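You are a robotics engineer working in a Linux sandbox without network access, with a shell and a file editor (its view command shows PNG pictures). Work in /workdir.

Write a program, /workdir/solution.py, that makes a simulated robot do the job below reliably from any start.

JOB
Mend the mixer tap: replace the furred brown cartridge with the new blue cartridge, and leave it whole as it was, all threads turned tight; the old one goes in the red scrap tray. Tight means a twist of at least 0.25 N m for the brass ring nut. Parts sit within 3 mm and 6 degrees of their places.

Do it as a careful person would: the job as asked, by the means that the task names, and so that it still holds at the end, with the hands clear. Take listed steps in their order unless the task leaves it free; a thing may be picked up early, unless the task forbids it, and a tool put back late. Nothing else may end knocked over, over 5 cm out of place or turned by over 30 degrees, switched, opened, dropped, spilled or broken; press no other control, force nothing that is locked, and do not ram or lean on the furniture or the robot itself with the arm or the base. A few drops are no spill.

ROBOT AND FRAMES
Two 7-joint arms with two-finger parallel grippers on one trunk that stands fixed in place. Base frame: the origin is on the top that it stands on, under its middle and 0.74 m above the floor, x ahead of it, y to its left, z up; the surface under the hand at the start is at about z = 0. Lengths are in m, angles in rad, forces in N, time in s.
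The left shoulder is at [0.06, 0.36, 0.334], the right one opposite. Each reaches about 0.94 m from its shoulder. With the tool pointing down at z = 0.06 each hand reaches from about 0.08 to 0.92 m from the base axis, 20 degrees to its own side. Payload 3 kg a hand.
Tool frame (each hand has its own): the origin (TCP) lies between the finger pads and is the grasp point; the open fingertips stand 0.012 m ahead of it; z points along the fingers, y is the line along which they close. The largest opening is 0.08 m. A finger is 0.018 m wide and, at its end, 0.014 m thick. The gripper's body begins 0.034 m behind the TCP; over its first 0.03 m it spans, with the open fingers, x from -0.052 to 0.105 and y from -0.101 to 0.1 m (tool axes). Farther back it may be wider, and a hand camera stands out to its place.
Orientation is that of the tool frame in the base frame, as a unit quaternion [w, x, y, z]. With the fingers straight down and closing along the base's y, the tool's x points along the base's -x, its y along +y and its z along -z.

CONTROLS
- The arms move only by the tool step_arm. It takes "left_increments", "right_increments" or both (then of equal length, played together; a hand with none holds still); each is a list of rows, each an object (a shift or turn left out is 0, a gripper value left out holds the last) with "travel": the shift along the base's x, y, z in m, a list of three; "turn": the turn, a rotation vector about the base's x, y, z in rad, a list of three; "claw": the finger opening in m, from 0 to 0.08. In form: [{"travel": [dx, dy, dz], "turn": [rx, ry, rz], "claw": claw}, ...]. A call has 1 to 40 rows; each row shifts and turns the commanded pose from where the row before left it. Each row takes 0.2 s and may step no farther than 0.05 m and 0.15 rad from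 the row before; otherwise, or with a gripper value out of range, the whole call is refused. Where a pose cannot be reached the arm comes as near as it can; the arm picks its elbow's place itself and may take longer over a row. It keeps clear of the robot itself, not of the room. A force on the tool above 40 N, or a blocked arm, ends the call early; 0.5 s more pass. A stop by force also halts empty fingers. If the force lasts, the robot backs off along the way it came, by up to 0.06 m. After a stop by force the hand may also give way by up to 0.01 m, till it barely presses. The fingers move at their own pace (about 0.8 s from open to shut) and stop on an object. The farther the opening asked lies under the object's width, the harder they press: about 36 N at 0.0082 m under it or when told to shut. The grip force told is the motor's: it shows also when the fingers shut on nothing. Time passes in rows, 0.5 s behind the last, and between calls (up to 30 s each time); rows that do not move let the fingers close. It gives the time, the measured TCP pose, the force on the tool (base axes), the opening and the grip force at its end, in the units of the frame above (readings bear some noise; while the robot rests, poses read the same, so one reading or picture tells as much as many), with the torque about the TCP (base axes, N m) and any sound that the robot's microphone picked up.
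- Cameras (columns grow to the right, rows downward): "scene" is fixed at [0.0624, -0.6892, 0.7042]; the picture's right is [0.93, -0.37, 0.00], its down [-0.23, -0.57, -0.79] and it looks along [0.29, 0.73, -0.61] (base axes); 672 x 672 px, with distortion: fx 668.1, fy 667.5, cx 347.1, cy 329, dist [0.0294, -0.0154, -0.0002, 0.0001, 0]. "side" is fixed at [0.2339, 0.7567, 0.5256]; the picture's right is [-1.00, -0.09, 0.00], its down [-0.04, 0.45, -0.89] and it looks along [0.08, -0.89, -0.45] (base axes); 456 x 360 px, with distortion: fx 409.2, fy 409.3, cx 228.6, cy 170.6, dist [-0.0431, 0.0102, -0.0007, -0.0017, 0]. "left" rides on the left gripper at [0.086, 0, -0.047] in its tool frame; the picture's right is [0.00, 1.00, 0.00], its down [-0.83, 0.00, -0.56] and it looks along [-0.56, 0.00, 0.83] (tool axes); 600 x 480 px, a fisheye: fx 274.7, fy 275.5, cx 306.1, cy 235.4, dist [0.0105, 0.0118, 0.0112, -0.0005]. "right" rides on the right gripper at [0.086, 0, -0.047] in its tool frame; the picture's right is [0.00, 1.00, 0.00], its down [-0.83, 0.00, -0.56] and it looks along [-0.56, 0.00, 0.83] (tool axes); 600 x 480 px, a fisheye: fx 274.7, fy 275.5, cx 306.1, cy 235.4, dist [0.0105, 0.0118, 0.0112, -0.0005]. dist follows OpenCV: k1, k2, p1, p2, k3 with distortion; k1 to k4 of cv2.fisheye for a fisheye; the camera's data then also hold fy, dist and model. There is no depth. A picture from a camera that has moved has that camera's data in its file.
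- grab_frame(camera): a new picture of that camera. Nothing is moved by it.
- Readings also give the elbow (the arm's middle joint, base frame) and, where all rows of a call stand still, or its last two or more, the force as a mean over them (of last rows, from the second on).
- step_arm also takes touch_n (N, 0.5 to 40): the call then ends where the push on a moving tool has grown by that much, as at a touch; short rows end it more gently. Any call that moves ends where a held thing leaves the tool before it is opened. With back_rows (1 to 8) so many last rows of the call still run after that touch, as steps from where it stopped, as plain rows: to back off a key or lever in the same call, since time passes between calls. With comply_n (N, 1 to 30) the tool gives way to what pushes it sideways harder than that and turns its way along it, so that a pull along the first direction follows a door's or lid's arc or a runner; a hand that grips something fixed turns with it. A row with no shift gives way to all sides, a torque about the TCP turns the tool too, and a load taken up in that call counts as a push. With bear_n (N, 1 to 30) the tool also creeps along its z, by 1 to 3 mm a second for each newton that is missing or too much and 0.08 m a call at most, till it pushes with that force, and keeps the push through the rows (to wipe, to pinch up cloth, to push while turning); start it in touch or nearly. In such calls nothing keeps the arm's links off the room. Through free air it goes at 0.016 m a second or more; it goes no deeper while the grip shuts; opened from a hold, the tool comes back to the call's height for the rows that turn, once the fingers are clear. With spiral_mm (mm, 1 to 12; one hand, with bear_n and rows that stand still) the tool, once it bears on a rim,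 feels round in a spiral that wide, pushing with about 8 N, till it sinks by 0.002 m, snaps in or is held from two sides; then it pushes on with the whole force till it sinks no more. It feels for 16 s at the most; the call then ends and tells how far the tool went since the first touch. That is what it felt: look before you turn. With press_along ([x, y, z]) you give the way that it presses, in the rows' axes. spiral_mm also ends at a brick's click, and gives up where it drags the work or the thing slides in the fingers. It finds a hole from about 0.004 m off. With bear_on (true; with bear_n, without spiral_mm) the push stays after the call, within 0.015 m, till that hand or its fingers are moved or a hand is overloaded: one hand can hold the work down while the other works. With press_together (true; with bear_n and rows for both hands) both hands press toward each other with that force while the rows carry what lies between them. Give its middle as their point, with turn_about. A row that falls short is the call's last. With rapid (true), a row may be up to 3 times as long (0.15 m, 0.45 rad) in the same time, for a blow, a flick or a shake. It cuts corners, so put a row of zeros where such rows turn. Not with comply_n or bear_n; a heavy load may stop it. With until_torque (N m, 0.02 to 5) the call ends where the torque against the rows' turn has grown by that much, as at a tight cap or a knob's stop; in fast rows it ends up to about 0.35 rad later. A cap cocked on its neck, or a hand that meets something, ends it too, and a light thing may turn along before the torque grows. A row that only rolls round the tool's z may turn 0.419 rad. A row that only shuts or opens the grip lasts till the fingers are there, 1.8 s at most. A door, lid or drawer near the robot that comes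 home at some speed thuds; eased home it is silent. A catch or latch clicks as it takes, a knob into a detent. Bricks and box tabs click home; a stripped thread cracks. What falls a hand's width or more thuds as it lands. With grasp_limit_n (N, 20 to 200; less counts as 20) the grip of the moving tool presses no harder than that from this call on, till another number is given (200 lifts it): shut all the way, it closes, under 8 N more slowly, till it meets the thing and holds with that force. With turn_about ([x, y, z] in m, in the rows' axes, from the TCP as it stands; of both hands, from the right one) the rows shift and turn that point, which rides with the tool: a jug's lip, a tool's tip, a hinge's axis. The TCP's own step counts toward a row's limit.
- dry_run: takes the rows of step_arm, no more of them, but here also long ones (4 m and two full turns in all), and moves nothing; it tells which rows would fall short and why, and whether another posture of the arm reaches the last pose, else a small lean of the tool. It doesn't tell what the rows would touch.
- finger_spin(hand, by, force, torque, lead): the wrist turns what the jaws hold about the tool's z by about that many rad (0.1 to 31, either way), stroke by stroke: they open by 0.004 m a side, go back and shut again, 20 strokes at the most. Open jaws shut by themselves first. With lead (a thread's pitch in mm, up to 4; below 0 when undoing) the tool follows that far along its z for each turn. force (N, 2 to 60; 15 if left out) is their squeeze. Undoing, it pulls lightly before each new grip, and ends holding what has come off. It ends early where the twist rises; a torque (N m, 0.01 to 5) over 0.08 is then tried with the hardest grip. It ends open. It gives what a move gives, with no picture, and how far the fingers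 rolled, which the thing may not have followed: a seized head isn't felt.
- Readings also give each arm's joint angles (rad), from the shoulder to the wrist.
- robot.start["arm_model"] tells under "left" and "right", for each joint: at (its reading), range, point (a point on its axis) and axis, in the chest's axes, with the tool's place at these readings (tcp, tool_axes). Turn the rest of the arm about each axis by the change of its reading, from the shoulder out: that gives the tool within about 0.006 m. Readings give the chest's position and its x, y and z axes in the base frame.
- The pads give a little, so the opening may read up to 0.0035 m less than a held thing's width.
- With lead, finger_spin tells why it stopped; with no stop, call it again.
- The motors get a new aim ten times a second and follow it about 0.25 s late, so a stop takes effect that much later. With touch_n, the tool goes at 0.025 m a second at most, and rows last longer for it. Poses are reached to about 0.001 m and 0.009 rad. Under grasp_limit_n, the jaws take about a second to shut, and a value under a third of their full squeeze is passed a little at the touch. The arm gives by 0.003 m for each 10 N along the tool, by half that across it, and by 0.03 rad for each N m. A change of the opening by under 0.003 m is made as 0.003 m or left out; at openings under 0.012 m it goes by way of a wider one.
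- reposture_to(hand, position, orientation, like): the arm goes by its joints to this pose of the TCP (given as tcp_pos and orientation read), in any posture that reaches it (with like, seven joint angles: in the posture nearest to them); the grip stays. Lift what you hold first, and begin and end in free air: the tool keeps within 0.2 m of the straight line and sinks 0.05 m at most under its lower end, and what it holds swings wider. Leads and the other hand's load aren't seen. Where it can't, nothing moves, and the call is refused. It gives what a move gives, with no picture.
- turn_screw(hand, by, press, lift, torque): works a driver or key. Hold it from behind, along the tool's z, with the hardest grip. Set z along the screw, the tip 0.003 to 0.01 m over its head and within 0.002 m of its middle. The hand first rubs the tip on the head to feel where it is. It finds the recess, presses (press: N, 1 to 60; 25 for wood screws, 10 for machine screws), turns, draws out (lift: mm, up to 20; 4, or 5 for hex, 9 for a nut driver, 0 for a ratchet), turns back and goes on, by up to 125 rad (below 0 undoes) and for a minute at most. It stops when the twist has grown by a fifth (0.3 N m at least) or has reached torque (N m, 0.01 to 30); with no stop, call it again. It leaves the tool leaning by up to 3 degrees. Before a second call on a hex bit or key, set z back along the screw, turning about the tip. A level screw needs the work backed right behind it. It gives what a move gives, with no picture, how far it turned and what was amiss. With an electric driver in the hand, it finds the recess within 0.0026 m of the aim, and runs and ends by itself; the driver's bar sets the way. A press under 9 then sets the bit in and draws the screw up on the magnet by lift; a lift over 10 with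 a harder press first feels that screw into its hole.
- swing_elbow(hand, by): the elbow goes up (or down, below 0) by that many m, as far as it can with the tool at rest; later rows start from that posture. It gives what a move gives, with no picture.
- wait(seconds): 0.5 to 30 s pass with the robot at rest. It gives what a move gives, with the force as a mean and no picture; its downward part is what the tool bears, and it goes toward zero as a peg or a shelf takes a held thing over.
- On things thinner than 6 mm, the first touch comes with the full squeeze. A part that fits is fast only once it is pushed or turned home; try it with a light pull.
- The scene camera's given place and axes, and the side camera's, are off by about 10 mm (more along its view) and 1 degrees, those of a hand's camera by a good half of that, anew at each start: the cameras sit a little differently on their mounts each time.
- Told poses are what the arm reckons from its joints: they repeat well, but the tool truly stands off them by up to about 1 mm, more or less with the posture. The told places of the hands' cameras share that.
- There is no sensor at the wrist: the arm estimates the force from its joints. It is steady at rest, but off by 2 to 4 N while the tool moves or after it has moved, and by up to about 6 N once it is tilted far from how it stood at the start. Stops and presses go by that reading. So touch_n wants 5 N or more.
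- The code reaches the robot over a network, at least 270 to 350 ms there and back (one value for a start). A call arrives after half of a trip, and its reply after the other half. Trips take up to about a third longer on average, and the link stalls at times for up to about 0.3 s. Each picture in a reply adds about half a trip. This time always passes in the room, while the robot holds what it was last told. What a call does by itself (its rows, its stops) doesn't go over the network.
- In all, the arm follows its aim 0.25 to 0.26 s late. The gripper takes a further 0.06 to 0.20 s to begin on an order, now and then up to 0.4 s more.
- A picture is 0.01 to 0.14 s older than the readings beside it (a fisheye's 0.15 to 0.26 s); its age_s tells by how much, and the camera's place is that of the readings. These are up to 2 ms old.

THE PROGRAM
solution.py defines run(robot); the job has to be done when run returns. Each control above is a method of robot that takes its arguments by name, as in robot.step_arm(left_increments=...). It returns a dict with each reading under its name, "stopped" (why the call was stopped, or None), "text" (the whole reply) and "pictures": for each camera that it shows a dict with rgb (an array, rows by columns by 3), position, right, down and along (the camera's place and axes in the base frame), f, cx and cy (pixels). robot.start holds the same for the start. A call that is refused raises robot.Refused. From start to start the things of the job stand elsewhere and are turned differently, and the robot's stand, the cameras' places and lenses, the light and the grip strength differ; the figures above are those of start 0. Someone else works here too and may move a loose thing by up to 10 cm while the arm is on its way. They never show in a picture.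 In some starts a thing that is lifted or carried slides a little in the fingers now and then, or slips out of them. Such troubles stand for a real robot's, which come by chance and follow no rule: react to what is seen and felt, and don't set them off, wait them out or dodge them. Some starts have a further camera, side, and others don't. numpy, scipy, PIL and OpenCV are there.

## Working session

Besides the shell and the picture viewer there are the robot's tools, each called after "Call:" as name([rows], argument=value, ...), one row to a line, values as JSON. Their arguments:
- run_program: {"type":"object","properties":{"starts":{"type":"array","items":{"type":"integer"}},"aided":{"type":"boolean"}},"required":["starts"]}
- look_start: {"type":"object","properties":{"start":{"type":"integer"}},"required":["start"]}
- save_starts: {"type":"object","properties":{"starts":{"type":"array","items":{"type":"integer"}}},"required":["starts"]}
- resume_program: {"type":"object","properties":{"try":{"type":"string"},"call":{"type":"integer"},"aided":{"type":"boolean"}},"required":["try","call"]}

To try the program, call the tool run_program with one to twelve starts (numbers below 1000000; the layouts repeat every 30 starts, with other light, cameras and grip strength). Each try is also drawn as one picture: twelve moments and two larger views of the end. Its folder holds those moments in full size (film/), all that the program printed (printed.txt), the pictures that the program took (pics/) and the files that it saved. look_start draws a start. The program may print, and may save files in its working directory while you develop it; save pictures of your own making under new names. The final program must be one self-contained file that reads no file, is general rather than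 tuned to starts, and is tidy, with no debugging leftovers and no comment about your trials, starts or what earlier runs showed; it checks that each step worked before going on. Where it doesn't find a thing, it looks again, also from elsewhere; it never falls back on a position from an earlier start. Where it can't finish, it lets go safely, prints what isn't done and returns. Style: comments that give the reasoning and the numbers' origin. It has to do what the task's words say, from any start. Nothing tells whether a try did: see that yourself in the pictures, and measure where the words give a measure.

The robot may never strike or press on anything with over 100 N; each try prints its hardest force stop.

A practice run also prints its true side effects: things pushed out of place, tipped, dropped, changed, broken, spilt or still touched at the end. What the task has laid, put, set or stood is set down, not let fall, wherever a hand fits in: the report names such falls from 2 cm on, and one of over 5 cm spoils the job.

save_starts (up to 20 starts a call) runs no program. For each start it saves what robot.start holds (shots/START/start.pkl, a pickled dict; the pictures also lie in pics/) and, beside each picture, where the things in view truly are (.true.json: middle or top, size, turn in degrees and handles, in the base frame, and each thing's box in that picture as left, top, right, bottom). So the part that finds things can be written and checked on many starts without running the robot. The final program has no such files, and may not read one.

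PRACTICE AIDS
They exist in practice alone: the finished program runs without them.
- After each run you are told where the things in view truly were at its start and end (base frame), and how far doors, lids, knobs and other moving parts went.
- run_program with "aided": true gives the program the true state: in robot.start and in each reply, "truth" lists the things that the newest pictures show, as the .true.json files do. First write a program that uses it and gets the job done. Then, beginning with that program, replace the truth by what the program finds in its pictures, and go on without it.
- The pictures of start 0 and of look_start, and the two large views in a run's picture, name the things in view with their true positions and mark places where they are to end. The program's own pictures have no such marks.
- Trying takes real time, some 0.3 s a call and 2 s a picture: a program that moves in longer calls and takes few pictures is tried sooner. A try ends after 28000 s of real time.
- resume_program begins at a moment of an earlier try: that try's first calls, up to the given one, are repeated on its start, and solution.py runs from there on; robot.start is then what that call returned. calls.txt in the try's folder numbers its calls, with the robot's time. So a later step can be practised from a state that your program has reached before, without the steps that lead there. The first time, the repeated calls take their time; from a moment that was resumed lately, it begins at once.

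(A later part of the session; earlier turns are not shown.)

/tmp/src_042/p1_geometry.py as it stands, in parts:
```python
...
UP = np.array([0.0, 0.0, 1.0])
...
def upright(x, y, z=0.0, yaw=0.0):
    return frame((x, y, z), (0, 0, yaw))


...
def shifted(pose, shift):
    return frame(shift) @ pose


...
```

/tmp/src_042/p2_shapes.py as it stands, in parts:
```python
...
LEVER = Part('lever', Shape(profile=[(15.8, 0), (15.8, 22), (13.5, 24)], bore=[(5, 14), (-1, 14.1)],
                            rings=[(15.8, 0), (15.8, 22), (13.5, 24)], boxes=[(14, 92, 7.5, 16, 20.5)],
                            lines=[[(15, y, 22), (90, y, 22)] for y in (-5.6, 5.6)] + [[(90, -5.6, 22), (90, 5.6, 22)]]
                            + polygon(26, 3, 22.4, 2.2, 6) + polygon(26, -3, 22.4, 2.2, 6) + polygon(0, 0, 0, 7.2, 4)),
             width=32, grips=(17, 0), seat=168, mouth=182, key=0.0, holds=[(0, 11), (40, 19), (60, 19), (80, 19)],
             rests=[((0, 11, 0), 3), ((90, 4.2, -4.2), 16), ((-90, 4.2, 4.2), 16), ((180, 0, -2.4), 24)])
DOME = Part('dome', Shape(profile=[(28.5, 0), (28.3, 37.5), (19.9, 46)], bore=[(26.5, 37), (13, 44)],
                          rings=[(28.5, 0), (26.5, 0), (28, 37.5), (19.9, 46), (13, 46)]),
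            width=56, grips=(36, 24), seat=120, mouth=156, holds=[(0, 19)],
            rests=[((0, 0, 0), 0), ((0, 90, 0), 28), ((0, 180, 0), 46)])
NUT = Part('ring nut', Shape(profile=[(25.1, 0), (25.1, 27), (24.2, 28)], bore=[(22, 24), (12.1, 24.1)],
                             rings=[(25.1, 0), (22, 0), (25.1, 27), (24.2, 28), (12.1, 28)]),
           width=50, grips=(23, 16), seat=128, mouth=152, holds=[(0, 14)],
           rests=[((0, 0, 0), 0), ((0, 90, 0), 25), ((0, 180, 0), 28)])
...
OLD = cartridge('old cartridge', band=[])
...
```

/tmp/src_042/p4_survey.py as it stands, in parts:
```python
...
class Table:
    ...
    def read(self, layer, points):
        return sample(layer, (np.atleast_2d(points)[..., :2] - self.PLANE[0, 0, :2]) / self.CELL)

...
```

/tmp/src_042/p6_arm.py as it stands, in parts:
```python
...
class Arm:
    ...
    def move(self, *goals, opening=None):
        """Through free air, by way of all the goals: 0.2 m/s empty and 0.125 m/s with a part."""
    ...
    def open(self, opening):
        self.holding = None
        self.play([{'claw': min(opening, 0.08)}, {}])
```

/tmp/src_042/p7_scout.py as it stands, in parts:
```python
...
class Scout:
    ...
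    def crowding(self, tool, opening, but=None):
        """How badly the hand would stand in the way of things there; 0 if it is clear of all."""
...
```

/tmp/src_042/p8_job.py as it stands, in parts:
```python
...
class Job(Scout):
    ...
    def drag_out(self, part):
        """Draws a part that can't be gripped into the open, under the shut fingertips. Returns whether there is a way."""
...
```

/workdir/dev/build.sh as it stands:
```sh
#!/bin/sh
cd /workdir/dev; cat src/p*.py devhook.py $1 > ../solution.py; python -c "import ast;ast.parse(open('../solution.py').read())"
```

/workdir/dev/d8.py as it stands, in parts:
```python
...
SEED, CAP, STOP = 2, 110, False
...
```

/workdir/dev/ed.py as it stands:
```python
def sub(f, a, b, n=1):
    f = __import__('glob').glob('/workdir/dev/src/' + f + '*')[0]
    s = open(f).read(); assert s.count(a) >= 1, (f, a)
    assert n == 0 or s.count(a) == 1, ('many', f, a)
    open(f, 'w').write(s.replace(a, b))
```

```bash
cd /workdir; cat /tmp/lg.sh; sh /tmp/lg.sh 042_start96 | cut -c1-170 | head -120
```

```text
grep -nE '^# (STEP|DROP|TROUB|grasp|placing|mount|cheapest|examine .* 0\.(1[7-9]|[2-9])|see)|heard|stopped|out of reach' /workdir/runs/$1/log.txt | grep -v 'touch' | sed -E 's/ F=.*w=/ w=/; s/; the commanded.*//' | cut -c1-${2:-170}
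29:# mount right [ 3.5409  5.0682  0.2335 -3.0014 -0.1402 -5.7068]
48:# examine new cartridge 4 0.41 at [0.248 0.125 0.039] tilt 0 ERR [ 1.6  0.4 -0.2] dyaw -2.3 truetilt 0
55:[109.8] r p=[ 0.285  -0.0345  0.1844] yaw=-104.4 lean=[-0.  -0.2] w=0.0316 g=34 j7=-0.45 heard: pop
57:# cheapest (np.float64(1.3), 'tilt', 0)
58:# placing [ 0.45 -0.38  0.  ] lean 0
65:[124.7] r p=[ 0.4509 -0.3794  0.0167] yaw=-150.2 lean=[-0.1  0.9] w=0.0316 g=34 j7=-0.64 stopped in row 9 (right hand): the force on the tool changed by as much as was
66:[126.0] r p=[ 0.4508 -0.3796  0.0166] yaw=-150.2 lean=[-0.1  0.9] w=0.0316 g=33 j7=-0.64 stopped in row 2 (right hand): the force on the tool changed by as much as was
70:# see lever 0.41 at [ 0.415 -0.4    0.008] tilt 11 ERR [ 0.3 -0.7 -0.5] dyaw 0.5 truetilt 11
77:[144.9] r p=[ 0.2854 -0.0346  0.1981] yaw=-164.4 lean=[0.2 0. ] w=0.0561 g=34 j7=0.51 heard: pop
78:# cheapest (np.float64(2.3), 'tilt', 0)
79:# placing [ 0.46 -0.5   0.  ] lean 0
86:[158.5] r p=[ 0.4607 -0.5008  0.0358] yaw=-179.9 lean=[ 0.  -0.3] w=0.0561 g=34 j7=-0.47 stopped in row 9 (right hand): the force on the tool changed by as much as was
87:[159.8] r p=[ 0.4607 -0.5007  0.0358] yaw=-179.8 lean=[ 0.  -0.3] w=0.0561 g=34 j7=-0.47 stopped in row 2 (right hand): the force on the tool changed by as much as was
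94:# see dome 0.37 at [ 0.46  -0.5    0.023] tilt 0 ERR [-0.1 -0.2  0. ]  truetilt 0
139:# cheapest (np.float64(1.4), 'tilt', 0)
140:# placing [ 0.47 -0.27  0.  ] lean 0
143:[266.8] r p=[ 0.4696 -0.2701  0.0958] yaw=179.9 lean=[0.  0.2] w=0.0102 g=0 j7=0.33 heard: thud | stopped in row 32 (right hand): the held thing left the tool
144:# TROUBLE the part slipped out of the fingers
163:# examine ring nut 4 0.48 at [ 0.5   -0.302  0.014] tilt 0 ERR [ 0.4 -0.3 -0. ]  truetilt 0
164:# cheapest (np.float64(0.01), 'tilt', 0)
165:# grasp right (np.float64(0.07200000000000001), False) skew 0
169:# see ring nut 0.51 at [ 0.5   -0.302  0.014] tilt 0 ERR [ 0.1  0.3 -0. ]  truetilt 0
176:# cheapest (np.float64(1.45), 'tilt', 0)
177:# placing [ 0.47 -0.27  0.  ] lean 1
184:[334.7] r p=[ 0.4704 -0.2708  0.0231] yaw=-179.9 lean=[-0.3 -0.2] w=0.0496 g=34 j7=0.47 stopped in row 9 (right hand): the force on the tool changed by as much as was
185:[336.1] r p=[ 0.4705 -0.2707  0.0231] yaw=-179.9 lean=[-0.3 -0.2] w=0.0496 g=34 j7=0.47 stopped in row 2 (right hand): the force on the tool changed by as much as was
189:# see ring nut 0.49 at [ 0.47  -0.27   0.014] tilt 0 ERR [ 0.4 -0.4  0. ]  truetilt 0
203:# cheapest (np.float64(3.48), 'tilt', 23)
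204:# placing [ 0.3175 -0.3075  0.004 ] lean 1
210:[380.7] r p=[ 0.3184 -0.3079  0.0499] yaw=-176.3 lean=[-1.1 23.2] w=0.0337 g=34 j7=0.11 stopped in row 8 (right hand): the force on the tool changed by as much as was
211:[382.0] r p=[ 0.3185 -0.3078  0.0497] yaw=-176.3 lean=[-1.  23.1] w=0.0337 g=34 j7=0.11 stopped in row 2 (right hand): the force on the tool changed by as much as was
215:# see old cartridge 0.41 at [ 0.318 -0.308  0.04 ] tilt 0 ERR [-0.6  0.7  0. ] dyaw -2.4 truetilt 0
219:# see old cartridge 0.37 at [ 0.319 -0.308  0.04 ] tilt 0 ERR [0.2 0.6 0. ] dyaw 8.9 truetilt 0
223:# see new cartridge 0.41 at [0.247 0.126 0.039] tilt 0 ERR [ 1.   0.7 -0.2] dyaw -1.0 truetilt 0
224:# cheapest (np.float64(0.02), 'tilt', 0)
225:# grasp right (np.float64(0.056), False) skew 0
229:# see new cartridge 0.41 at [0.247 0.126 0.039] tilt 0 ERR [ 1.2  0.7 -0.2] dyaw -0.7 truetilt 0
242:[421.6] r p=[ 0.285  -0.035   0.1542] yaw=165.3 lean=[ 0.3 -0.7] w=0.0337 g=34 j7=0.78 stopped in row 14 (right hand): the force on the tool changed by as much as was
243:[423.0] r p=[ 0.2851 -0.0349  0.1542] yaw=165.3 lean=[ 0.3 -0.6] w=0.0337 g=34 j7=0.78 stopped in row 3 (right hand): the force on the tool changed by as much as was 
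256:# see ring nut 0.49 at [ 0.471 -0.27   0.014] tilt 0 ERR [ 0.7 -0.4  0. ]  truetilt 0
257:# cheapest (np.float64(0.0), 'tilt', 0)
258:# grasp right (np.float64(0.07200000000000001), False) skew 0
262:# see ring nut 0.49 at [ 0.47  -0.27   0.014] tilt 0 ERR [ 0.5 -0.2  0. ]  truetilt 0
277:[466.3] r p=[ 0.2844 -0.0351  0.158 ] yaw=-139.5 lean=[-0.1  0.1] w=0.0496 g=34 j7=-0.04 stopped in row 11 (right hand): the force on the tool changed by as much as w
278:[467.6] r p=[ 0.2844 -0.0351  0.158 ] yaw=-139.5 lean=[-0.1  0.1] w=0.0496 g=34 j7=-0.04 stopped in row 2 (right hand): the force on the tool changed by as much as wa
350:# see dome 0.43 at [ 0.46  -0.501  0.023] tilt 0 ERR [-0.1 -0.9  0. ]  truetilt 0
351:# cheapest (np.float64(0.0), 'tilt', 0)
352:# grasp right (np.float64(0.078), False) skew 0
356:# see dome 0.39 at [ 0.46  -0.501  0.023] tilt 0 ERR [-0.3 -0.5  0. ]  truetilt 0
360:[583.3] r p=[ 0.4591 -0.5005  0.0864] yaw=179.8 lean=[-0.1 -0.1] w=0.0292 g=0 j7=-0.23 stopped in row 3 (right hand): the held thing left the tool
361:# TROUBLE the hand met something on its way
363:# TROUBLE the part slipped out of the fingers
378:# examine dome 3 0.42 at [ 0.5   -0.411  0.022] tilt 180 ERR [-0.1 -1.2 -0.7]  truetilt 180
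379:# cheapest (np.float64(9.06), 'tilt', -30)
380:# grasp right (np.float64(0.078), False) skew 150
384:# see dome 0.37 at [ 0.5   -0.41   0.022] tilt 180 ERR [ 0.2 -0.4 -0.7]  truetilt 180
389:# cheapest (np.float64(9.12), 'tilt', 60)
390:# placing [ 0.46 -0.5   0.  ] lean 90
397:[650.7] r p=[ 0.4547 -0.5165  0.0315] yaw=-103.7 lean=[-55.8  14.7] w=0.0558 g=34 j7=-0.56 stopped in row 12 (right hand): the force on the tool changed by as much as
398:[652.0] r p=[ 0.4547 -0.5165  0.0314] yaw=-103.7 lean=[-55.8  14.9] w=0.0558 g=34 j7=-0.57 stopped in row 2 (right hand): the force on the tool changed by as much as 
405:# see dome 0.0 at [ 0.452 -0.518  0.015] tilt 90 ERR [ -1.7  -2.5 -13.1]  truetilt 90
424:# examine dome 4 0.26 at [ 0.454 -0.516  0.027] tilt 90 ERR [ 0.4 -0.  -0.8]  truetilt 90
425:# cheapest (np.float64(2.6), 'tilt', -30)
426:# grasp right (np.float64(0.078), False) skew 60
430:# see dome 0.38 at [ 0.454 -0.517  0.027] tilt 90 ERR [-0.3 -1.  -0.8]  truetilt 90
437:# cheapest (np.float64(2.6), 'tilt', 60)
438:# placing [ 0.46 -0.5   0.  ] lean 0
445:[746.5] r p=[ 0.4601 -0.4998  0.0257] yaw=104.3 lean=[57.4 15.4] w=0.0558 g=34 j7=0.83 stopped in row 8 (right hand): the force on the tool changed by as much as was 
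446:[747.9] r p=[ 0.4601 -0.5     0.0256] yaw=104.4 lean=[57.4 15.6] w=0.0558 g=34 j7=0.82 stopped in row 3 (right hand): the force on the tool changed by as much as was 
453:# see dome 0.39 at [ 0.461 -0.499  0.023] tilt 0 ERR [ 0.9 -0.1 -0. ]  truetilt 0
471:# examine dome 4 0.41 at [ 0.46  -0.5    0.023] tilt 0 ERR [ 0.4 -1.2 -0.5]  truetilt 0
472:# cheapest (np.float64(0.02), 'tilt', 0)
473:# grasp right (np.float64(0.078), False) skew 0
477:# see dome 0.38 at [ 0.46  -0.5    0.023] tilt 0 ERR [ 0.2 -0.9 -0.5]  truetilt 0
492:[829.8] r p=[ 0.2848 -0.035   0.1592] yaw=-139.4 lean=[-0.2 -0.1] w=0.0558 g=33 j7=0.45 stopped in row 18 (right hand): the force on the tool changed by as much as wa
493:[831.2] r p=[ 0.285  -0.0347  0.1592] yaw=-139.4 lean=[-0.2 -0.1] w=0.0558 g=33 j7=0.45 stopped in row 2 (right hand): the force on the tool changed by as much as was
503:[845.0] r p=[ 0.2853 -0.0346  0.1798] yaw=-139.4 lean=[-0.2 -0.1] w=0.0258 g=0 j7=0.51 stopped in row 7 (right hand): the force on the tool changed by as much as was 
504:[846.5] r p=[ 0.2855 -0.0343  0.1797] yaw=-139.4 lean=[-0.2 -0.1] w=0.0258 g=0 j7=0.51 stopped in row 4 (right hand): the force on the tool changed by as much as was 
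505:[848.8] r p=[ 0.2853 -0.0342  0.1782] yaw=-139.4 lean=[ 0. -0.] w=0.0258 g=0 j7=0.50 heard: snap
507:# pressed dome 0.021100000000000008 heard: snap
516:# see lever 0.45 at [ 0.415 -0.4    0.008] tilt 11 ERR [ 0.1 -1.4 -0.5] dyaw 0.5 truetilt 11
517:# cheapest (np.float64(0.05), 'tilt', -10)
518:# grasp right (np.float64(0.054), False) skew 1
522:# see lever 0.44 at [ 0.415 -0.4    0.008] tilt 11 ERR [ 0.4 -0.7 -0.5] dyaw 0.2 truetilt 11
536:[888.0] r p=[ 0.2857 -0.0352  0.1967] yaw=-103.8 lean=[0.7 0.6] w=0.0313 g=34 j7=-0.01 stopped in row 4 (right hand): the force on the tool changed by as much as was 
537:[890.3] r p=[ 0.2853 -0.035   0.1868] yaw=-103.9 lean=[0.6 0.2] w=0.0313 g=34 j7=-0.01 stopped in row 7 (right hand): the force on the tool changed by as much as was 
538:[891.7] r p=[ 0.2853 -0.035   0.1867] yaw=-103.9 lean=[0.7 0.2] w=0.0313 g=34 j7=-0.01 stopped in row 3 (right hand): the force on the tool changed by as much as was 
546:[902.9] r p=[ 0.2854 -0.0349  0.2062] yaw=-103.8 lean=[-0.1  0.3] w=0.0000 g=26 j7=0.01 stopped in row 6 (right hand): the force on the tool changed by as much as was
547:[904.4] r p=[ 0.2856 -0.0348  0.2062] yaw=-104.0 lean=[-0.1  0.3] w=0.0000 g=26 j7=0.02 stopped in row 3 (right hand): the force on the tool changed by as much as was
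548:[906.6] r p=[ 0.2857 -0.0348  0.2049] yaw=-104.0 lean=[0.  0.3] w=0.0000 g=26 j7=0.02 heard: snap
550:# pressed lever 0.021399999999999975 heard: snap
559:# see old cartridge 0.37 at [ 0.319 -0.309  0.04 ] tilt 0 ERR [-0.2  0.4  0. ] dyaw 17.9 truetilt 0
```

```bash
cd /workdir; sh /tmp/lg.sh 042_start104 | cut -c1-170 | head -120
```

```text
29:# mount right [ 3.2045 -1.6581  4.8013 -1.8297  3.1706 -2.785 ]
48:# examine new cartridge 4 0.4 at [0.296 0.275 0.039] tilt 1 ERR [ 0.2  0.1 -0.2] dyaw -1.9 truetilt 0
56:[108.5] r p=[0.2424 0.1197 0.2046] yaw=-99.8 lean=[0.  0.3] w=0.0313 g=30 j7=-0.01 heard: pop
57:# cheapest (np.float64(1.36), 'tilt', 0)
58:# placing [ 0.45 -0.17  0.  ] lean 0
65:[120.9] r p=[ 0.4497 -0.1697  0.017 ] yaw=135.0 lean=[-0.1  0. ] w=0.0313 g=30 j7=1.92 stopped in row 9 (right hand): the force on the tool changed by as much as was a
66:[122.0] r p=[ 0.4497 -0.1698  0.017 ] yaw=135.0 lean=[-0.1  0. ] w=0.0313 g=30 j7=1.92 stopped in row 2 (right hand): the force on the tool changed by as much as was a
70:# see lever 0.42 at [ 0.421 -0.142  0.008] tilt 11 ERR [ 0.3 -0.7 -0.5] dyaw -0.1 truetilt 11
76:[138.5] r p=[0.2422 0.1196 0.1557] yaw=-159.7 lean=[-0.5  0. ] w=0.0562 g=30 j7=0.47 heard: pop
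78:# cheapest (np.float64(2.3), 'tilt', 0)
79:# placing [ 0.44 -0.28  0.  ] lean 0
86:[154.2] r p=[ 0.4396 -0.2802  0.035 ] yaw=-179.9 lean=[-0.7 -0.1] w=0.0562 g=30 j7=0.70 stopped in row 9 (right hand): the force on the tool changed by as much as was 
87:[155.4] r p=[ 0.4396 -0.2802  0.0349] yaw=-179.9 lean=[-0.7 -0.1] w=0.0562 g=30 j7=0.70 stopped in row 2 (right hand): the force on the tool changed by as much as was 
94:# see dome 0.36 at [ 0.439 -0.28   0.023] tilt 0 ERR [ 0.4 -0.5  0. ]  truetilt 0
139:# cheapest (np.float64(1.4), 'tilt', 0)
140:# placing [ 0.52 -0.36  0.  ] lean 0
147:[260.2] r p=[ 0.5198 -0.3603  0.0232] yaw=179.4 lean=[0.  0.5] w=0.0497 g=30 j7=-0.68 stopped in row 9 (right hand): the force on the tool changed by as much as was a
148:[261.4] r p=[ 0.5199 -0.3603  0.0231] yaw=179.4 lean=[0.  0.5] w=0.0497 g=30 j7=-0.68 stopped in row 2 (right hand): the force on the tool changed by as much as was a
152:# see ring nut 0.47 at [ 0.52  -0.36   0.014] tilt 0 ERR [0.9 1.  0. ]  truetilt 0
166:# cheapest (np.float64(3.48), 'tilt', 23)
167:# placing [ 0.3028 -0.2025  0.004 ] lean 1
173:[304.8] r p=[ 0.3034 -0.2027  0.049 ] yaw=-176.5 lean=[-0.9 20.6] w=0.0338 g=30 j7=-0.31 stopped in row 8 (right hand): the force on the tool changed by as much as wa
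174:[305.9] r p=[ 0.3035 -0.2027  0.049 ] yaw=-176.5 lean=[-0.9 20.6] w=0.0338 g=30 j7=-0.31 stopped in row 2 (right hand): the force on the tool changed by as much as wa
178:# see old cartridge 0.42 at [ 0.303 -0.204  0.039] tilt 0 ERR [-0.2  1.2 -0. ] dyaw -2.9 truetilt 0
182:# see old cartridge 0.42 at [ 0.302 -0.204  0.04 ] tilt 0 ERR [-0.6  0.8  0. ] dyaw -4.4 truetilt 0
186:# see new cartridge 0.38 at [0.296 0.275 0.039] tilt 1 ERR [ 0.3  0.2 -0.2] dyaw -2.6 truetilt 0
187:# cheapest (np.float64(0.03), 'tilt', 0)
188:# grasp right (np.float64(0.056), False) skew 1
192:# see new cartridge 0.42 at [0.296 0.274 0.039] tilt 1 ERR [ 0.2 -0.6 -0.2] dyaw -1.1 truetilt 0
196:[332.3] r p=[0.2983 0.274  0.0956] yaw=178.7 lean=[0. 0.] w=0.0000 g=24 j7=1.45 stopped in row 3 (right hand): the held thing left the tool
197:# TROUBLE the part slipped out of the fingers
216:# examine new cartridge 4 0.33 at [0.292 0.234 0.024] tilt 86 ERR [0.5 0.3 1.5] dyaw -94.9 truetilt 86
217:# cheapest (np.float64(18.33), 'tilt', 10)
218:# grasp right (np.float64(0.056), False) skew 96
222:# see new cartridge 0.42 at [0.292 0.234 0.024] tilt 86 ERR [0.6 0.2 1.5] dyaw -95.2 truetilt 86
227:# cheapest (np.float64(8.63), 'tilt', 4)
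228:# placing [ 0.38 -0.37  0.  ] lean 92
235:[406.1] r p=[ 0.3618 -0.4022  0.0167] yaw=-119.9 lean=[-0.9  8.7] w=0.0338 g=30 j7=-0.87 stopped in row 9 (right hand): the force on the tool changed by as much as wa
236:[407.3] r p=[ 0.3619 -0.4023  0.0167] yaw=-119.8 lean=[-0.9  8.7] w=0.0338 g=29 j7=-0.87 stopped in row 2 (right hand): the force on the tool changed by as much as wa
240:# see new cartridge 0.44 at [ 0.361 -0.401  0.018] tilt 92 ERR [0.4 0.  1.9] dyaw -86.2 truetilt 91
258:# examine new cartridge 4 0.36 at [ 0.362 -0.401  0.018] tilt 91 ERR [1.1 0.2 2.1] dyaw -89.4 truetilt 91
259:# cheapest (np.float64(4.53), 'tilt', -20)
260:# grasp right (np.float64(0.056), False) skew 71
264:# see new cartridge 0.39 at [ 0.362 -0.402  0.018] tilt 91 ERR [ 0.8 -0.3  2.1] dyaw -88.8 truetilt 91
269:# cheapest (np.float64(4.78), 'tilt', 59)
270:# placing [ 0.38 -0.37  0.  ] lean 12
273:[475.9] r p=[ 0.3729 -0.374   0.0911] yaw=-162.5 lean=[-13.4  53.3] w=0.0146 g=0 j7=-0.03 stopped in row 15 (right hand): the held thing left the tool
274:# TROUBLE the part slipped out of the fingers
293:# examine new cartridge 4 0.3 at [ 0.397 -0.31   0.018] tilt 90 ERR [ 1.6 -0.3  2. ] dyaw 54.2 truetilt 90
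294:# cheapest (np.float64(13.22), 'tilt', -10)
312:# examine dome 4 0.39 at [ 0.445 -0.272  0.022] tilt 0 ERR [ 0.1  0.3 -0.7]  truetilt 0
313:# cheapest (np.float64(0.02), 'tilt', 0)
314:# grasp right (np.float64(0.078), False) skew 0
318:# see dome 0.36 at [ 0.446 -0.271  0.022] tilt 0 ERR [ 0.6  0.6 -0.7]  truetilt 0
326:# cheapest (np.float64(2.36), 'tilt', 0)
327:# placing [ 0.47 -0.27  0.  ] lean 1
334:[593.3] r p=[ 0.4711 -0.2701  0.0346] yaw=179.7 lean=[-0.3  0.5] w=0.0559 g=29 j7=0.66 stopped in row 9 (right hand): the force on the tool changed by as much as was 
335:[594.5] r p=[ 0.4712 -0.2702  0.0346] yaw=179.7 lean=[-0.3  0.5] w=0.0559 g=30 j7=0.66 stopped in row 2 (right hand): the force on the tool changed by as much as was 
342:# see dome 0.38 at [ 0.47  -0.27   0.023] tilt 0 ERR [ 0.2 -0.1  0. ]  truetilt 0
360:# examine new cartridge 4 0.31 at [ 0.397 -0.31   0.018] tilt 90 ERR [ 1.6 -0.3  2.2] dyaw 161.2 truetilt 90
361:# cheapest (np.float64(8.23), 'tilt', 5)
362:# grasp right (np.float64(0.056), False) skew 85
366:# see new cartridge 0.27 at [ 0.397 -0.309  0.018] tilt 90 ERR [1.4 0.1 2.2] dyaw 161.8 truetilt 90
372:# cheapest (np.float64(8.23), 'tilt', 5)
373:# placing [ 0.38 -0.33  0.  ] lean 90
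380:[669.9] r p=[ 0.3889 -0.3631  0.0163] yaw=105.4 lean=[4.6 0.7] w=0.0338 g=30 j7=0.90 stopped in row 9 (right hand): the force on the tool changed by as much as was as
381:[671.1] r p=[ 0.3889 -0.3631  0.0164] yaw=105.4 lean=[4.6 0.7] w=0.0338 g=30 j7=0.90 stopped in row 2 (right hand): the force on the tool changed by as much as was as
385:# see new cartridge 0.29 at [ 0.389 -0.363  0.018] tilt 89 ERR [-0.8  0.2  2.3] dyaw 172.4 truetilt 90
404:# examine new cartridge 4 0.27 at [ 0.39  -0.364  0.018] tilt 90 ERR [-0.5 -0.1  2.2] dyaw 88.9 truetilt 90
405:# cheapest (np.float64(4.2), 'tilt', -25)
406:# grasp right (np.float64(0.056), False) skew 65
410:# see new cartridge 0.32 at [ 0.389 -0.361  0.018] tilt 90 ERR [-1.4  2.2  2.2] dyaw 89.5 truetilt 90
415:# cheapest (np.float64(4.04), 'tilt', 60)
416:# placing [ 0.38 -0.33  0.  ] lean 5
423:[759.7] r p=[ 0.38   -0.3314  0.0351] yaw=109.0 lean=[48.1 15.9] w=0.0340 g=30 j7=0.69 stopped in row 9 (right hand): the force on the tool changed by as much as was 
424:[760.9] r p=[ 0.3799 -0.3313  0.0351] yaw=109.0 lean=[48.1 15.9] w=0.0340 g=30 j7=0.69 stopped in row 2 (right hand): the force on the tool changed by as much as was 
428:# see new cartridge 0.21 at [ 0.384 -0.343  0.036] tilt 0 ERR [ 2.1 -1.9 -0. ] dyaw 143.3 truetilt 0
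446:# examine new cartridge 4 0.45 at [ 0.382 -0.341  0.035] tilt 0 ERR [-0.2  0.4 -0. ] dyaw -1.2 truetilt 0
448:# cheapest (np.float64(0.01), 'tilt', 0)
449:# grasp right (np.float64(0.056), False) skew 0
453:# see new cartridge 0.48 at [ 0.382 -0.341  0.035] tilt 0 ERR [-0.3 -0.1 -0. ] dyaw -0.6 truetilt 0
469:[845.1] r p=[0.2415 0.1201 0.1543] yaw=169.9 lean=[-0.3 -0.6] w=0.0340 g=30 j7=1.39 stopped in row 15 (right hand): the force on the tool changed by as much as was as
470:[846.6] r p=[0.2416 0.1203 0.1543] yaw=169.9 lean=[-0.3 -0.4] w=0.0340 g=31 j7=1.39 stopped in row 3 (right hand): the force on the tool changed by as much as was ask
483:# see ring nut 0.45 at [ 0.519 -0.361  0.014] tilt 0 ERR [-0.3  0.2  0. ]  truetilt 0
484:# cheapest (np.float64(0.0), 'tilt', 0)
485:# grasp right (np.float64(0.07200000000000001), False) skew 0
489:# see ring nut 0.48 at [ 0.519 -0.36   0.014] tilt 0 ERR [0.2 0.6 0. ]  truetilt 0
504:[892.4] r p=[0.2414 0.1198 0.1553] yaw=-125.8 lean=[-2.1  1.6] w=0.0497 g=30 j7=0.18 stopped in row 12 (right hand): the force on the tool changed by as much as was a
505:[894.0] r p=[0.2414 0.1198 0.1553] yaw=-125.8 lean=[-2.1  1.6] w=0.0497 g=30 j7=0.18 stopped in row 3 (right hand): the force on the tool changed by as much as was as
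576:# see dome 0.4 at [ 0.47  -0.271  0.023] tilt 0 ERR [ 0.4 -0.8  0. ]  truetilt 0
577:# cheapest (np.float64(0.0), 'tilt', 0)
578:# grasp right (np.float64(0.078), False) skew 0
582:# see dome 0.37 at [ 0.47  -0.271  0.023] tilt 0 ERR [ 0.1 -0.6  0. ]  truetilt 0
598:[1020.6] r p=[0.2411 0.1193 0.1577] yaw=-125.7 lean=[ 0.7 -0.8] w=0.0559 g=30 j7=0.23 stopped in row 18 (right hand): the force on the tool changed by as much as was 
599:[1022.0] r p=[0.2411 0.1196 0.1576] yaw=-125.7 lean=[ 0.5 -0.8] w=0.0559 g=30 j7=0.23 stopped in row 3 (right hand): the force on the tool changed by as much as was a
607:[1033.4] r p=[0.2416 0.1202 0.1797] yaw=-125.7 lean=[-0.3 -0. ] w=0.0257 g=0 j7=0.23 stopped in row 8 (right hand): the force on the tool changed by as much as was as
608:[1035.0] r p=[0.2418 0.1207 0.1797] yaw=-125.7 lean=[-0.3 -0. ] w=0.0257 g=0 j7=0.23 stopped in row 4 (right hand): the force on the tool changed by as much as was as
609:[1037.2] r p=[0.2421 0.1205 0.1782] yaw=-125.7 lean=[ 0.1 -0.1] w=0.0257 g=0 j7=0.23 heard: snap
611:# pressed dome 0.019000000000000017 heard: snap
620:# see lever 0.4 at [ 0.421 -0.142  0.008] tilt 11 ERR [ 0.1 -0.8 -0.5] dyaw -0.4 truetilt 11
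621:# cheapest (np.float64(0.05), 'tilt', -10)
622:# grasp right (np.float64(0.054), False) skew 1
626:# see lever 0.42 at [ 0.422 -0.142  0.008] tilt 11 ERR [ 0.8 -1.  -0.5] dyaw 0.0 truetilt 11
641:[1076.7] r p=[0.2419 0.1211 0.1865] yaw=-99.7 lean=[ 0.1 -0.2] w=0.0313 g=30 j7=-0.20 stopped in row 10 (right hand): the force on the tool changed by as much as was 
642:[1078.2] r p=[0.242  0.121  0.1865] yaw=-99.7 lean=[ 0.2 -0.1] w=0.0313 g=31 j7=-0.20 stopped in row 3 (right hand): the force on the tool changed by as much as was a
650:[1088.9] r p=[0.242  0.1205 0.2059] yaw=-99.7 lean=[-0.3  0. ] w=0.0000 g=23 j7=-0.20 stopped in row 7 (right hand): the force on the tool changed by as much as was a
651:[1090.4] r p=[0.2421 0.1209 0.2059] yaw=-99.7 lean=[-0.3  0. ] w=0.0000 g=24 j7=-0.20 stopped in row 3 (right hand): the force on the tool changed by as much as was a
652:[1092.6] r p=[0.2415 0.1209 0.2047] yaw=-99.7 lean=[ 0. -0.] w=0.0000 g=24 j7=-0.20 heard: snap
654:# pressed lever 0.01949999999999999 heard: snap
663:# see old cartridge 0.41 at [ 0.303 -0.205  0.039] tilt 0 ERR [-0.1 -0.1 -0. ] dyaw -2.4 truetilt 0
```

```bash
cd /workdir/dev; cat devhook.py; cat d8.py; sed -n 60,72p ../runs/040_start156/calls.txt | cut -c1-200
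```

```text
# ---- development hooks (never part of the final file) ----
import pickle as _pk, sys as _sys, time as _time
TRUTH = {}
_count = [0]
TN = {LEVER: 'chrome lever', DOME: 'chrome dome', NUT: 'brass ring nut', OLD: 'furred brown cartridge', NEW: 'blue cartridge'}
def _truth(rep):
    for t in rep.get('truth') or []: TRUTH[t['name']] = t
_last = [None]
def _look(self):
    if _count[0] > 400: _count[0] = 0; raise Lost('picture cap')
    rep = self.robot.grab_frame(camera=self.side); _truth(rep); _last[0] = {t['name']: t for t in rep.get('truth') or []}
    picture = rep['pictures'][self.side]
    f = _sys._getframe(1); names = []; part = ''
    while f.f_code.co_name not in ('run', 'persist', '_persist2', '_run'):
        names.append(f.f_code.co_name); part = part or getattr(f.f_locals.get('part'), 'name', ''); f = f.f_back
    names = [n for n in names[::-1] if n not in ('look_from', '<listcomp>', '<lambda>', '_look2')]
    name = '%03d_%s_%s' % (_count[0], '-'.join(names[-2:]), part.replace(' ', '')); _count[0] += 1
    d = {k: v for k, v in self.reply.items() if k not in ('pictures', 'arm_model')}
    d.update(pic=picture, truth=rep.get('truth'), hand=self.side, mount=self.mount.copy())
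    _pk.dump(d, open(name + '.pkl', 'wb'))
    with open('log.txt', 'a') as f: print('@', name, file=f)
    v = View(picture, self.place, self.opening, self.mount); v.name = name
    return v
Arm.look = _look
_note = Arm.note
def _note2(self, reply):
    _note(self, reply); _truth(reply)
    extra = [x for x in reply['text'].split('\n') if not x.startswith(('clock', 'left_', 'right_', 'chest', 'left joints allow', 'right joints allow'))]
    lean, yaw = lean_and_yaw(self.pose)
    with open('log.txt', 'a') as f:
        f.write('[%.1f] %s p=%s yaw=%.1f lean=%s F=%s Tz=%.2f w=%.4f g=%.0f j7=%.2f %s\n' % (reply['clock'], self.side[0], self.place.round(4), yaw / DEG, (lean[:2] / DEG).round(1), self.force, self.twist, self.opening, reply[self.side + '_grip_force'], reply[self.side + '_joint angles'][6], ' | '.join(extra)[:220]))
Arm.note = _note2
def log(*a, pose=None, part=None):
    if pose is not None:
        a += ('at', carry(pose, part.middle).round(3), 'tilt %.0f' % (np.arccos(np.clip(pose[2, 2], -1, 1)) / DEG))
        t = (_last[0] or {}).get(TN[part])
        if t is not None:
            mid = part.middle if part not in (OLD, NEW) else np.array([0.0017, 0, 0.035])
            dy = wrap(heading(pose[:3, 0]) - t['yaw'] * DEG + (np.pi / 2 if part in (OLD, NEW) else 0)) / DEG
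            a += ('ERR', ((carry(pose, mid) - t['centre']) * 1000).round(1), 'dyaw %.1f' % dy if part.key is not None else '', 'truetilt', t['tilt'])
    if a[0] == 'TROUBLE' and not isinstance(a[1], Trouble): a += ('BUG', __import__('traceback').format_exc())
    with open('log.txt', 'a') as f: print('#', *a, file=f)
np.set_printoptions(suppress=True, linewidth=200, precision=4)
# fault injection: parts are let fall in motion, within the first 3 to 22 cm after a lift
_play = Arm.play; _grip = Arm.grip; _persist = Job.persist
_st = dict(rng=None, part=None, left=0, at=None, step='', dist=None, pics=0)
def _persist2(self, step, part=None):
    if part is None: return _persist(self, step)
    if _st['rng'] is None: _st['rng'] = np.random.default_rng(int(1e4 * self.right.place[0]) + SEED)
    _st.update(part=part, step=step.__name__, pics=_count[0])
    _st['left'] = int(_st['rng'].random() < CHANCE.get((step.__name__, part), 0))
    _st['dist'] = _st['rng'].uniform(0.03, 0.22)
    log('STEP', step.__name__, part.name)
    if step.__name__ == 'fit' and STOP: raise SystemExit
    return _persist(self, step, part)
Job.persist = _persist2
def _grip2(self, *a, **k):
    _grip(self, *a, **k); _st['at'] = self.place.copy(); _st['gone'] = 0.0
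Arm.grip = _grip2
def _play2(self, rows, **options):
    if self.holding is not None and _st['left'] and not options:
        p = self.aim[:3, 3].copy()
        for k, row in enumerate(rows):
            p += row.get('travel', 0)
            if p[2] - _st['at'][2] > 0.03 or _st['gone']: _st['gone'] += np.linalg.norm(row.get('travel', 0))
            if _st['gone'] > _st['dist'] - 0.03 and _st['gone'] and k < 36:
                _st['left'] = 0; held = self.holding; self.holding = None
                rows = [dict(r) for r in rows[:k + 3]]; rows[max(k - 1, 0)]['claw'] = min(held + 0.012, 0.08)
                _play(self, rows + [{}] * 4)
                log('DROP', _st['part'].name)
                self.holding = held
                return _play(self, [{'claw': 0.0}, {}])
    return _play(self, rows, **options)
Arm.play = _play2
_look1 = Arm.look
def _look2(self):
    if _count[0] - _st['pics'] > CAP: _st['pics'] = _count[0]; raise Lost('picture cap')
    return _look1(self)
Arm.look = _look2
_run = run
def run(robot):
    with contextlib.suppress(SystemExit): _run(robot)
SEED, CAP, STOP = 2, 110, False
CHANCE = {('fit', NEW): 1, ('fit', NUT): 0.6, ('fit', DOME): 0.6, ('fit', LEVER): 0.8}
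60 109.8 s step_arm
61 111.7 s step_arm
62 113.7 s step_arm
63 114.8 s dry_run
64 115.2 s dry_run
65 116.2 s step_arm
66 118.2 s step_arm
67 121.2 s step_arm
68 121.5 s dry_run
69 121.8 s dry_run
70 122.9 s step_arm
71 125.5 s step_arm
72 125.8 s grab_frame
```

```bash
cd /workdir/dev; cat > d10.py <<'EOF'
# resume with the lever already fallen
_prepare = Job.prepare
def _prepare2(self, spare):
    if self.tap is None:
        self.right.move(shifted(self.right.aim, (0.35 - self.right.place[2]) * UP))
    _prepare(self, spare)
    self.lying[LEVER] = upright(0.38, -0.11, 0, 0) @ LEVER.rests[0]
_prepare2.__name__ = 'prepare'
Job.prepare = _prepare2
EOF
sh build.sh d10.py
```

```text
(no output)
```

Call:
resume_program(try="040_start156", call=67, aided=true)

```text
start 156: the program ran to its end; ended at 858 s after 409 calls; force stops 0; side effects: none; picture: runs/043_start156/film.png
truly, at the start (base frame, m): spare mixer tap middle [0.271, -0.087, 0.069], turned -104.0 degrees; blue cartridge middle [0.246, 0.125, 0.039], turned -90.0 degrees; chrome dome middle [0.284, -0.034, 0.143], turned -104.0 degrees; chrome lever middle [0.275, -0.071, 0.18], turned -104.0 degrees; tap scrap top [0.317, -0.309, 0.004], turned -93.0 degrees; mixer tap leaflet middle [0.517, 0.1, 0.133], turned -87.0 degrees; red scrap tray middle [0.317, -0.309, 0.013], turned -93.0 degrees
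truly, at the end (base frame, m): spare mixer tap middle [0.271, -0.087, 0.069], turned -104.0 degrees; blue cartridge middle [0.283, -0.034, 0.147], turned -103.0 degrees; chrome dome middle [0.284, -0.034, 0.143], turned -81.0 degrees; chrome lever middle [0.275, -0.071, 0.18], turned -104.0 degrees; furred brown cartridge middle [0.321, -0.313, 0.039], turned 29.0 degrees; tap scrap top [0.317, -0.309, 0.004], turned -93.0 degrees; red scrap tray middle [0.317, -0.309, 0.013], turned -93.0 degrees
The tap is mended.
```

```bash
cd /workdir; grep -nE '^# (STEP|DROP|TROUB|grasp|placing|mount|cheapest|drag|examine|see)|heard|out of reach' runs/043_start156/log.txt | cut -c1-170 | head -30
```

```text
30:# mount right [  1.2157   2.9927 -11.0351 -12.519    0.8396   1.4982]
49:# examine new cartridge 4 0.42 at [0.247 0.125 0.039] tilt 0 ERR [ 0.5  0.2 -0.6] dyaw -2.2 truetilt 0
54:# see lever 0.06 at [ 0.422 -0.118  0.008] tilt 11 ERR [38.8 -8.8 -0.5] dyaw 94.6 truetilt 11
72:# examine lever 4 0.39 at [ 0.383 -0.108  0.007] tilt 10 ERR [ 0.3  0.8 -0.5] dyaw 0.3 truetilt 11
73:# cheapest (np.float64(66.27), 'tilt', -20)
74:# grasp right (np.float64(0.032), True) skew 10
78:# see lever 0.34 at [ 0.383 -0.108  0.007] tilt 10 ERR [-0.   0.6 -0.5] dyaw 0.5 truetilt 11
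83:# cheapest (np.float64(1.41), 'tilt', -10)
84:# placing [ 0.45 -0.38  0.  ] lean 1
94:# see lever 0.41 at [ 0.416 -0.403  0.008] tilt 11 ERR [-0.1 -0.1 -0.5] dyaw -0.1 truetilt 11
112:# examine lever 4 0.39 at [ 0.416 -0.403  0.008] tilt 10 ERR [ 0.4 -0.2 -0.5] dyaw -0.2 truetilt 11
120:[401.6] r p=[ 0.2844 -0.0337  0.1989] yaw=-164.0 lean=[-0.3 -0.3] F=[1.  0.  0.2] Tz=0.02 w=0.0560 g=42 j7=0.50 heard: pop
121:# cheapest (np.float64(2.3), 'tilt', 0)
122:# placing [ 0.48 -0.27  0.  ] lean 0
137:# see dome 0.34 at [ 0.479 -0.27   0.023] tilt 0 ERR [-0.1  1.   0. ]  truetilt 0
181:# cheapest (np.float64(1.4), 'tilt', 0)
182:# placing [ 0.47 -0.51  0.  ] lean 0
194:# see ring nut 0.51 at [ 0.47  -0.51   0.014] tilt 0 ERR [-0.3  0.4  0. ]  truetilt 0
205:# cheapest (np.float64(3.48), 'tilt', 23)
206:# placing [ 0.3175 -0.31    0.004 ] lean 1
217:# see old cartridge 0.4 at [ 0.322 -0.312  0.039] tilt 0 ERR [ 0.6  0.6 -0. ] dyaw -3.4 truetilt 0
221:# see old cartridge 0.39 at [ 0.321 -0.312  0.04 ] tilt 0 ERR [0.5 0.9 0. ] dyaw 7.1 truetilt 0
225:# see new cartridge 0.4 at [0.246 0.126 0.039] tilt 0 ERR [ 0.3  0.7 -0.6] dyaw -1.9 truetilt 0
226:# cheapest (np.float64(0.02), 'tilt', 0)
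227:# grasp right (np.float64(0.056), False) skew 0
231:# see new cartridge 0.4 at [0.247 0.125 0.039] tilt 0 ERR [ 0.3  0.4 -0.6] dyaw -1.1 truetilt 0
260:# see ring nut 0.49 at [ 0.469 -0.51   0.014] tilt 0 ERR [-0.8 -0.1  0. ]  truetilt 0
261:# cheapest (np.float64(0.0), 'tilt', 0)
262:# grasp right (np.float64(0.07200000000000001), False) skew 0
266:# see ring nut 0.5 at [ 0.47  -0.51   0.014] tilt 0 ERR [-0.3  0.2  0. ]  truetilt 0
```

```bash
cd /workdir/dev; python - <<'EOF'
from ed import sub
sub('p8', """            if (grasp is None or stuck) and self.drag_out(part):
""", """            cramped = stuck or grasp is None or self.crowding(grasp.tool, grasp.opening, but=part) >= TOUCHING
            if cramped and self.drag_out(part):
""")
sub('p8', "self.crowding(tool, 0, but=part) < 3", "self.crowding(tool, 0, but=part) < TOUCHING")
sub('p7', """SEEN = 0.19 """, """TOUCHING = 3     # the crowding from which on the hand would touch something
SEEN = 0.19 """)
EOF
sh build.sh d10.py
```

```text
(no output)
```

Call:
resume_program(try="040_start156", call=67, aided=true)

```text
start 156: the program ran to its end; ended at 896 s after 434 calls; force stops 0; side effects: none; picture: runs/044_start156/film.png
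truly, at the start (base frame, m): spare mixer tap middle [0.271, -0.087, 0.069], turned -104.0 degrees; blue cartridge middle [0.246, 0.125, 0.039], turned -90.0 degrees; chrome dome middle [0.284, -0.034, 0.143], turned -104.0 degrees; chrome lever middle [0.275, -0.071, 0.18], turned -104.0 degrees; tap scrap top [0.317, -0.309, 0.004], turned -93.0 degrees; mixer tap leaflet middle [0.517, 0.1, 0.133], turned -87.0 degrees; red scrap tray middle [0.317, -0.309, 0.013], turned -93.0 degrees
truly, at the end (base frame, m): spare mixer tap middle [0.271, -0.087, 0.069], turned -104.0 degrees; blue cartridge middle [0.283, -0.035, 0.147], turned -104.0 degrees; chrome dome middle [0.284, -0.034, 0.143], turned -84.0 degrees; chrome lever middle [0.275, -0.071, 0.18], turned -104.0 degrees; furred brown cartridge middle [0.319, -0.312, 0.039], turned 30.0 degrees; tap scrap top [0.317, -0.309, 0.004], turned -93.0 degrees; red scrap tray middle [0.317, -0.309, 0.013], turned -93.0 degrees
The tap is mended.
```

```bash
cd /workdir; sed -n 72,125p runs/044_start156/log.txt | cut -c1-190
```

```text
# examine lever 4 0.38 at [ 0.383 -0.108  0.007] tilt 10 ERR [ 0.4  0.8 -0.5] dyaw 0.3 truetilt 11
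# cheapest (np.float64(65.07), 'tilt', -20)
# drag right [ 0.0311 -0.1159  0.    ] tilt 0
[290.1] r p=[ 0.4015 -0.0569  0.2505] yaw=17.8 lean=[-0.3 -0.1] F=[-0.4  1.1  1. ] Tz=-0.06 w=0.0798 g=0 j7=-2.71 
[296.2] r p=[ 0.3892 -0.0719  0.0885] yaw=-150.0 lean=[-0.  0.] F=[-0.5  0.5  1.9] Tz=-0.02 w=0.0000 g=30 j7=0.29 
@ 019_drag_out-come_up_to_lever
# see lever 0.41 at [ 0.383 -0.108  0.007] tilt 10 ERR [ 0.1  0.9 -0.5] dyaw 0.1 truetilt 11
[298.0] r p=[ 0.389  -0.0714  0.0471] yaw=-149.9 lean=[ 0.  -0.1] F=[-0.9 -0.2  1.6] Tz=0.02 w=0.0000 g=30 j7=0.35 
[299.8] r p=[ 0.3888 -0.0713  0.0371] yaw=-149.9 lean=[ 0.  -0.1] F=[0.9 0.7 2.7] Tz=-0.03 w=0.0000 g=30 j7=0.36 stopped in row 4 (right hand): the force on the tool changed by as much as wa
[301.0] r p=[ 0.3889 -0.0712  0.037 ] yaw=-149.9 lean=[ 0.  -0.1] F=[1.7 0.1 2.3] Tz=-0.01 w=0.0000 g=30 j7=0.36 stopped in row 2 (right hand): the force on the tool changed by as much as wa
[302.1] r p=[ 0.3889 -0.0712  0.037 ] yaw=-149.9 lean=[ 0.  -0.1] F=[ 0.5 -1.3  7.1] Tz=-0.01 w=0.0000 g=30 j7=0.36 
[308.9] r p=[ 0.419  -0.188   0.0368] yaw=-150.0 lean=[ 0.  -0.1] F=[-0.4  2.7  6.6] Tz=0.00 w=0.0000 g=30 j7=0.10 
[310.3] r p=[ 0.4186 -0.1886  0.0841] yaw=-150.0 lean=[ 0.  -0.1] F=[0.3 0.1 1.5] Tz=0.09 w=0.0000 g=30 j7=0.00 
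[312.5] r p=[ 0.4183 -0.1889  0.2509] yaw=-149.9 lean=[ 0.1 -0.2] F=[-1.3  1.  -0.3] Tz=0.14 w=0.0000 g=30 j7=-0.17 
[314.3] r p=[ 0.4134 -0.2249  0.2503] yaw=179.9 lean=[0.  0.1] F=[1.7 0.9 0.9] Tz=0.04 w=0.0800 g=0 j7=0.25 
@ 020_found_round-look_over_lever
# candidates lever [(0.41, [0.414, -0.228, 0.007]), (0.25, [0.328, -0.189, 0.044]), (0.16, [0.283, -0.186, 0.012]), (0.21, [0.417, -0.229, 0.01])]
[346.1] r p=[ 0.4134 -0.2248  0.2503] yaw=180.0 lean=[0.  0.2] F=[1.6 0.9 0.9] Tz=0.04 w=0.0800 g=0 j7=0.25 
[348.9] r p=[ 0.4269 -0.1763  0.1568] yaw=130.3 lean=[-0.1  0.2] F=[-0.6 -0.4  2.1] Tz=-0.07 w=0.0800 g=0 j7=1.27 
@ 021_examine-look_round_lever
[351.2] r p=[ 0.4267 -0.1761  0.2495] yaw=130.4 lean=[-0. -0.] F=[1.9 1.4 0.6] Tz=0.07 w=0.0800 g=0 j7=1.17 
[354.6] r p=[ 0.3774 -0.2413  0.1068] yaw=-159.6 lean=[ 0.  -0.1] F=[ 0.6 -1.   0.8] Tz=0.04 w=0.0800 g=0 j7=-0.04 
@ 022_examine-look_round_lever
[357.1] r p=[ 0.3767 -0.2419  0.2498] yaw=-159.9 lean=[ 0.  -0.1] F=[-0.4  0.3  0.1] Tz=0.13 w=0.0800 g=0 j7=-0.09 
[361.1] r p=[ 0.4283 -0.2654  0.1069] yaw=-69.6 lean=[0.2 0. ] F=[1.  0.  0.9] Tz=0.05 w=0.0800 g=0 j7=-1.69 
@ 023_examine-look_round_lever
[363.6] r p=[ 0.4269 -0.2654  0.2502] yaw=-69.6 lean=[0.2 0. ] F=[0.3 0.2 0.6] Tz=-0.02 w=0.0800 g=0 j7=-1.60 
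[367.1] r p=[ 0.4458 -0.1845  0.1068] yaw=0.3 lean=[ 0.  -0.2] F=[-0.2 -0.6  0. ] Tz=0.03 w=0.0800 g=0 j7=-2.78 
@ 024_examine-look_round_lever
# candidates lever [(0.37, [0.413, -0.228, 0.007]), (0.09, [0.416, -0.229, 0.011]), (0.11, [0.409, -0.228, 0.012]), (0.2, [0.413, -0.229, 0.014])]
# examine lever 4 0.37 at [ 0.413 -0.228  0.007] tilt 10 ERR [ 0.1  0.7 -0.5] dyaw 0.3 truetilt 11
# cheapest (np.float64(0.06), 'tilt', -10)
# grasp right (np.float64(0.054), False) skew 1
[381.1] r p=[ 0.4453 -0.1848  0.2495] yaw=0.3 lean=[ 0.  -0.3] F=[ 0.  -0.2  0.6] Tz=0.19 w=0.0800 g=0 j7=-2.65 
[385.7] r p=[ 0.4167 -0.2002  0.0686] yaw=-96.7 lean=[10.  -1.1] F=[0.8 1.9 1.3] Tz=0.13 w=0.0540 g=0 j7=-1.78 
@ 025_pick_up-come_up_to_lever
# see lever 0.42 at [ 0.413 -0.229  0.007] tilt 10 ERR [-0.2  0.5 -0.5] dyaw 0.5 truetilt 11
[387.4] r p=[ 0.4158 -0.1978  0.0534] yaw=-96.6 lean=[10.1 -1.1] F=[-0.3  0.1  1.3] Tz=0.10 w=0.0540 g=0 j7=-1.86 
[390.0] r p=[ 0.4169 -0.1912  0.0192] yaw=-96.6 lean=[ 9.9 -1.1] F=[ 0.5 -0.5 -0.4] Tz=0.14 w=0.0540 g=0 j7=-2.06 
[391.8] r p=[ 0.417  -0.1914  0.0193] yaw=-96.7 lean=[10.1 -1.2] F=[ 0.4 -0.5 -0.8] Tz=0.13 w=0.0315 g=43 j7=-2.06 
[393.1] r p=[ 0.4154 -0.2003  0.0687] yaw=-96.6 lean=[10.1 -1.1] F=[-0.3 -1.4 -1.1] Tz=-0.14 w=0.0315 g=42 j7=-1.79 
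# cheapest (np.float64(1.36), 'tilt', 0)
# placing [ 0.45 -0.38  0.  ] lean 1
# low 0.073
[395.4] r p=[ 0.4158 -0.1997  0.0733] yaw=-96.6 lean=[10.1 -1.1] F=[-1.   0.6 -0.5] Tz=-0.10 w=0.0315 g=42 j7=-1.76 
[398.2] r p=[ 0.4504 -0.3795  0.0522] yaw=-149.5 lean=[ 0.1 -0.3] F=[0.1 0.4 0.9] Tz=0.06 w=0.0315 g=42 j7=-1.02 
@ 026_park-set_down_lever
# held lever 0.32 at [ 0.417 -0.398  0.046] tilt 2 ERR [-0.2  0.5 -0.9] dyaw 0.3 truetilt 1
[400.0] r p=[ 0.4507 -0.379   0.0423] yaw=-150.0 lean=[-0.5  0.5] F=[-0.8  0.3  0.4] Tz=0.13 w=0.0315 g=42 j7=-1.02 
[402.6] r p=[ 0.4509 -0.3796  0.0165] yaw=-150.0 lean=[-0.5  0.5] F=[-0.3  0.2  2.6] Tz=0.15 w=0.0315 g=42 j7=-1.12 stopped in row 9 (right hand): the force on the tool changed by as much as
[403.9] r p=[ 0.4509 -0.3795  0.0165] yaw=-150.0 lean=[-0.5  0.5] F=[-0.5 -0.1  1.6] Tz=0.12 w=0.0315 g=42 j7=-1.11 stopped in row 2 (right hand): the force on the tool changed by as much as
[405.4] r p=[ 0.4508 -0.3795  0.0164] yaw=-150.0 lean=[-0.5  0.5] F=[-0.5 -0.1  0.9] Tz=0.11 w=0.0536 g=0 j7=-1.11 
[406.6] r p=[ 0.4512 -0.379   0.0664] yaw=-150.0 lean=[-0.5  0.5] F=[ 1.5 -0.1 -0.9] Tz=0.09 w=0.0536 g=0 j7=-0.90 
@ 027_park-set_down_lever
```

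```bash
cd /workdir/dev; python - <<'EOF'
s=open('d8.py').read()
s=s[:s.index('SEED, CAP, STOP =')]+"""SEED, CAP, STOP = 5, 130, False
CHANCE = {('lay_aside', LEVER): 0.8, ('lay_aside', DOME): 0.7, ('lay_aside', NUT): 0.6, ('scrap', OLD): 0.7}
"""
open('d8.py','w').write(s)
EOF
sh build.sh d8.py; rm -rf /tmp/src_045; cp -r src /tmp/src_045
```

```text
(no output)
```

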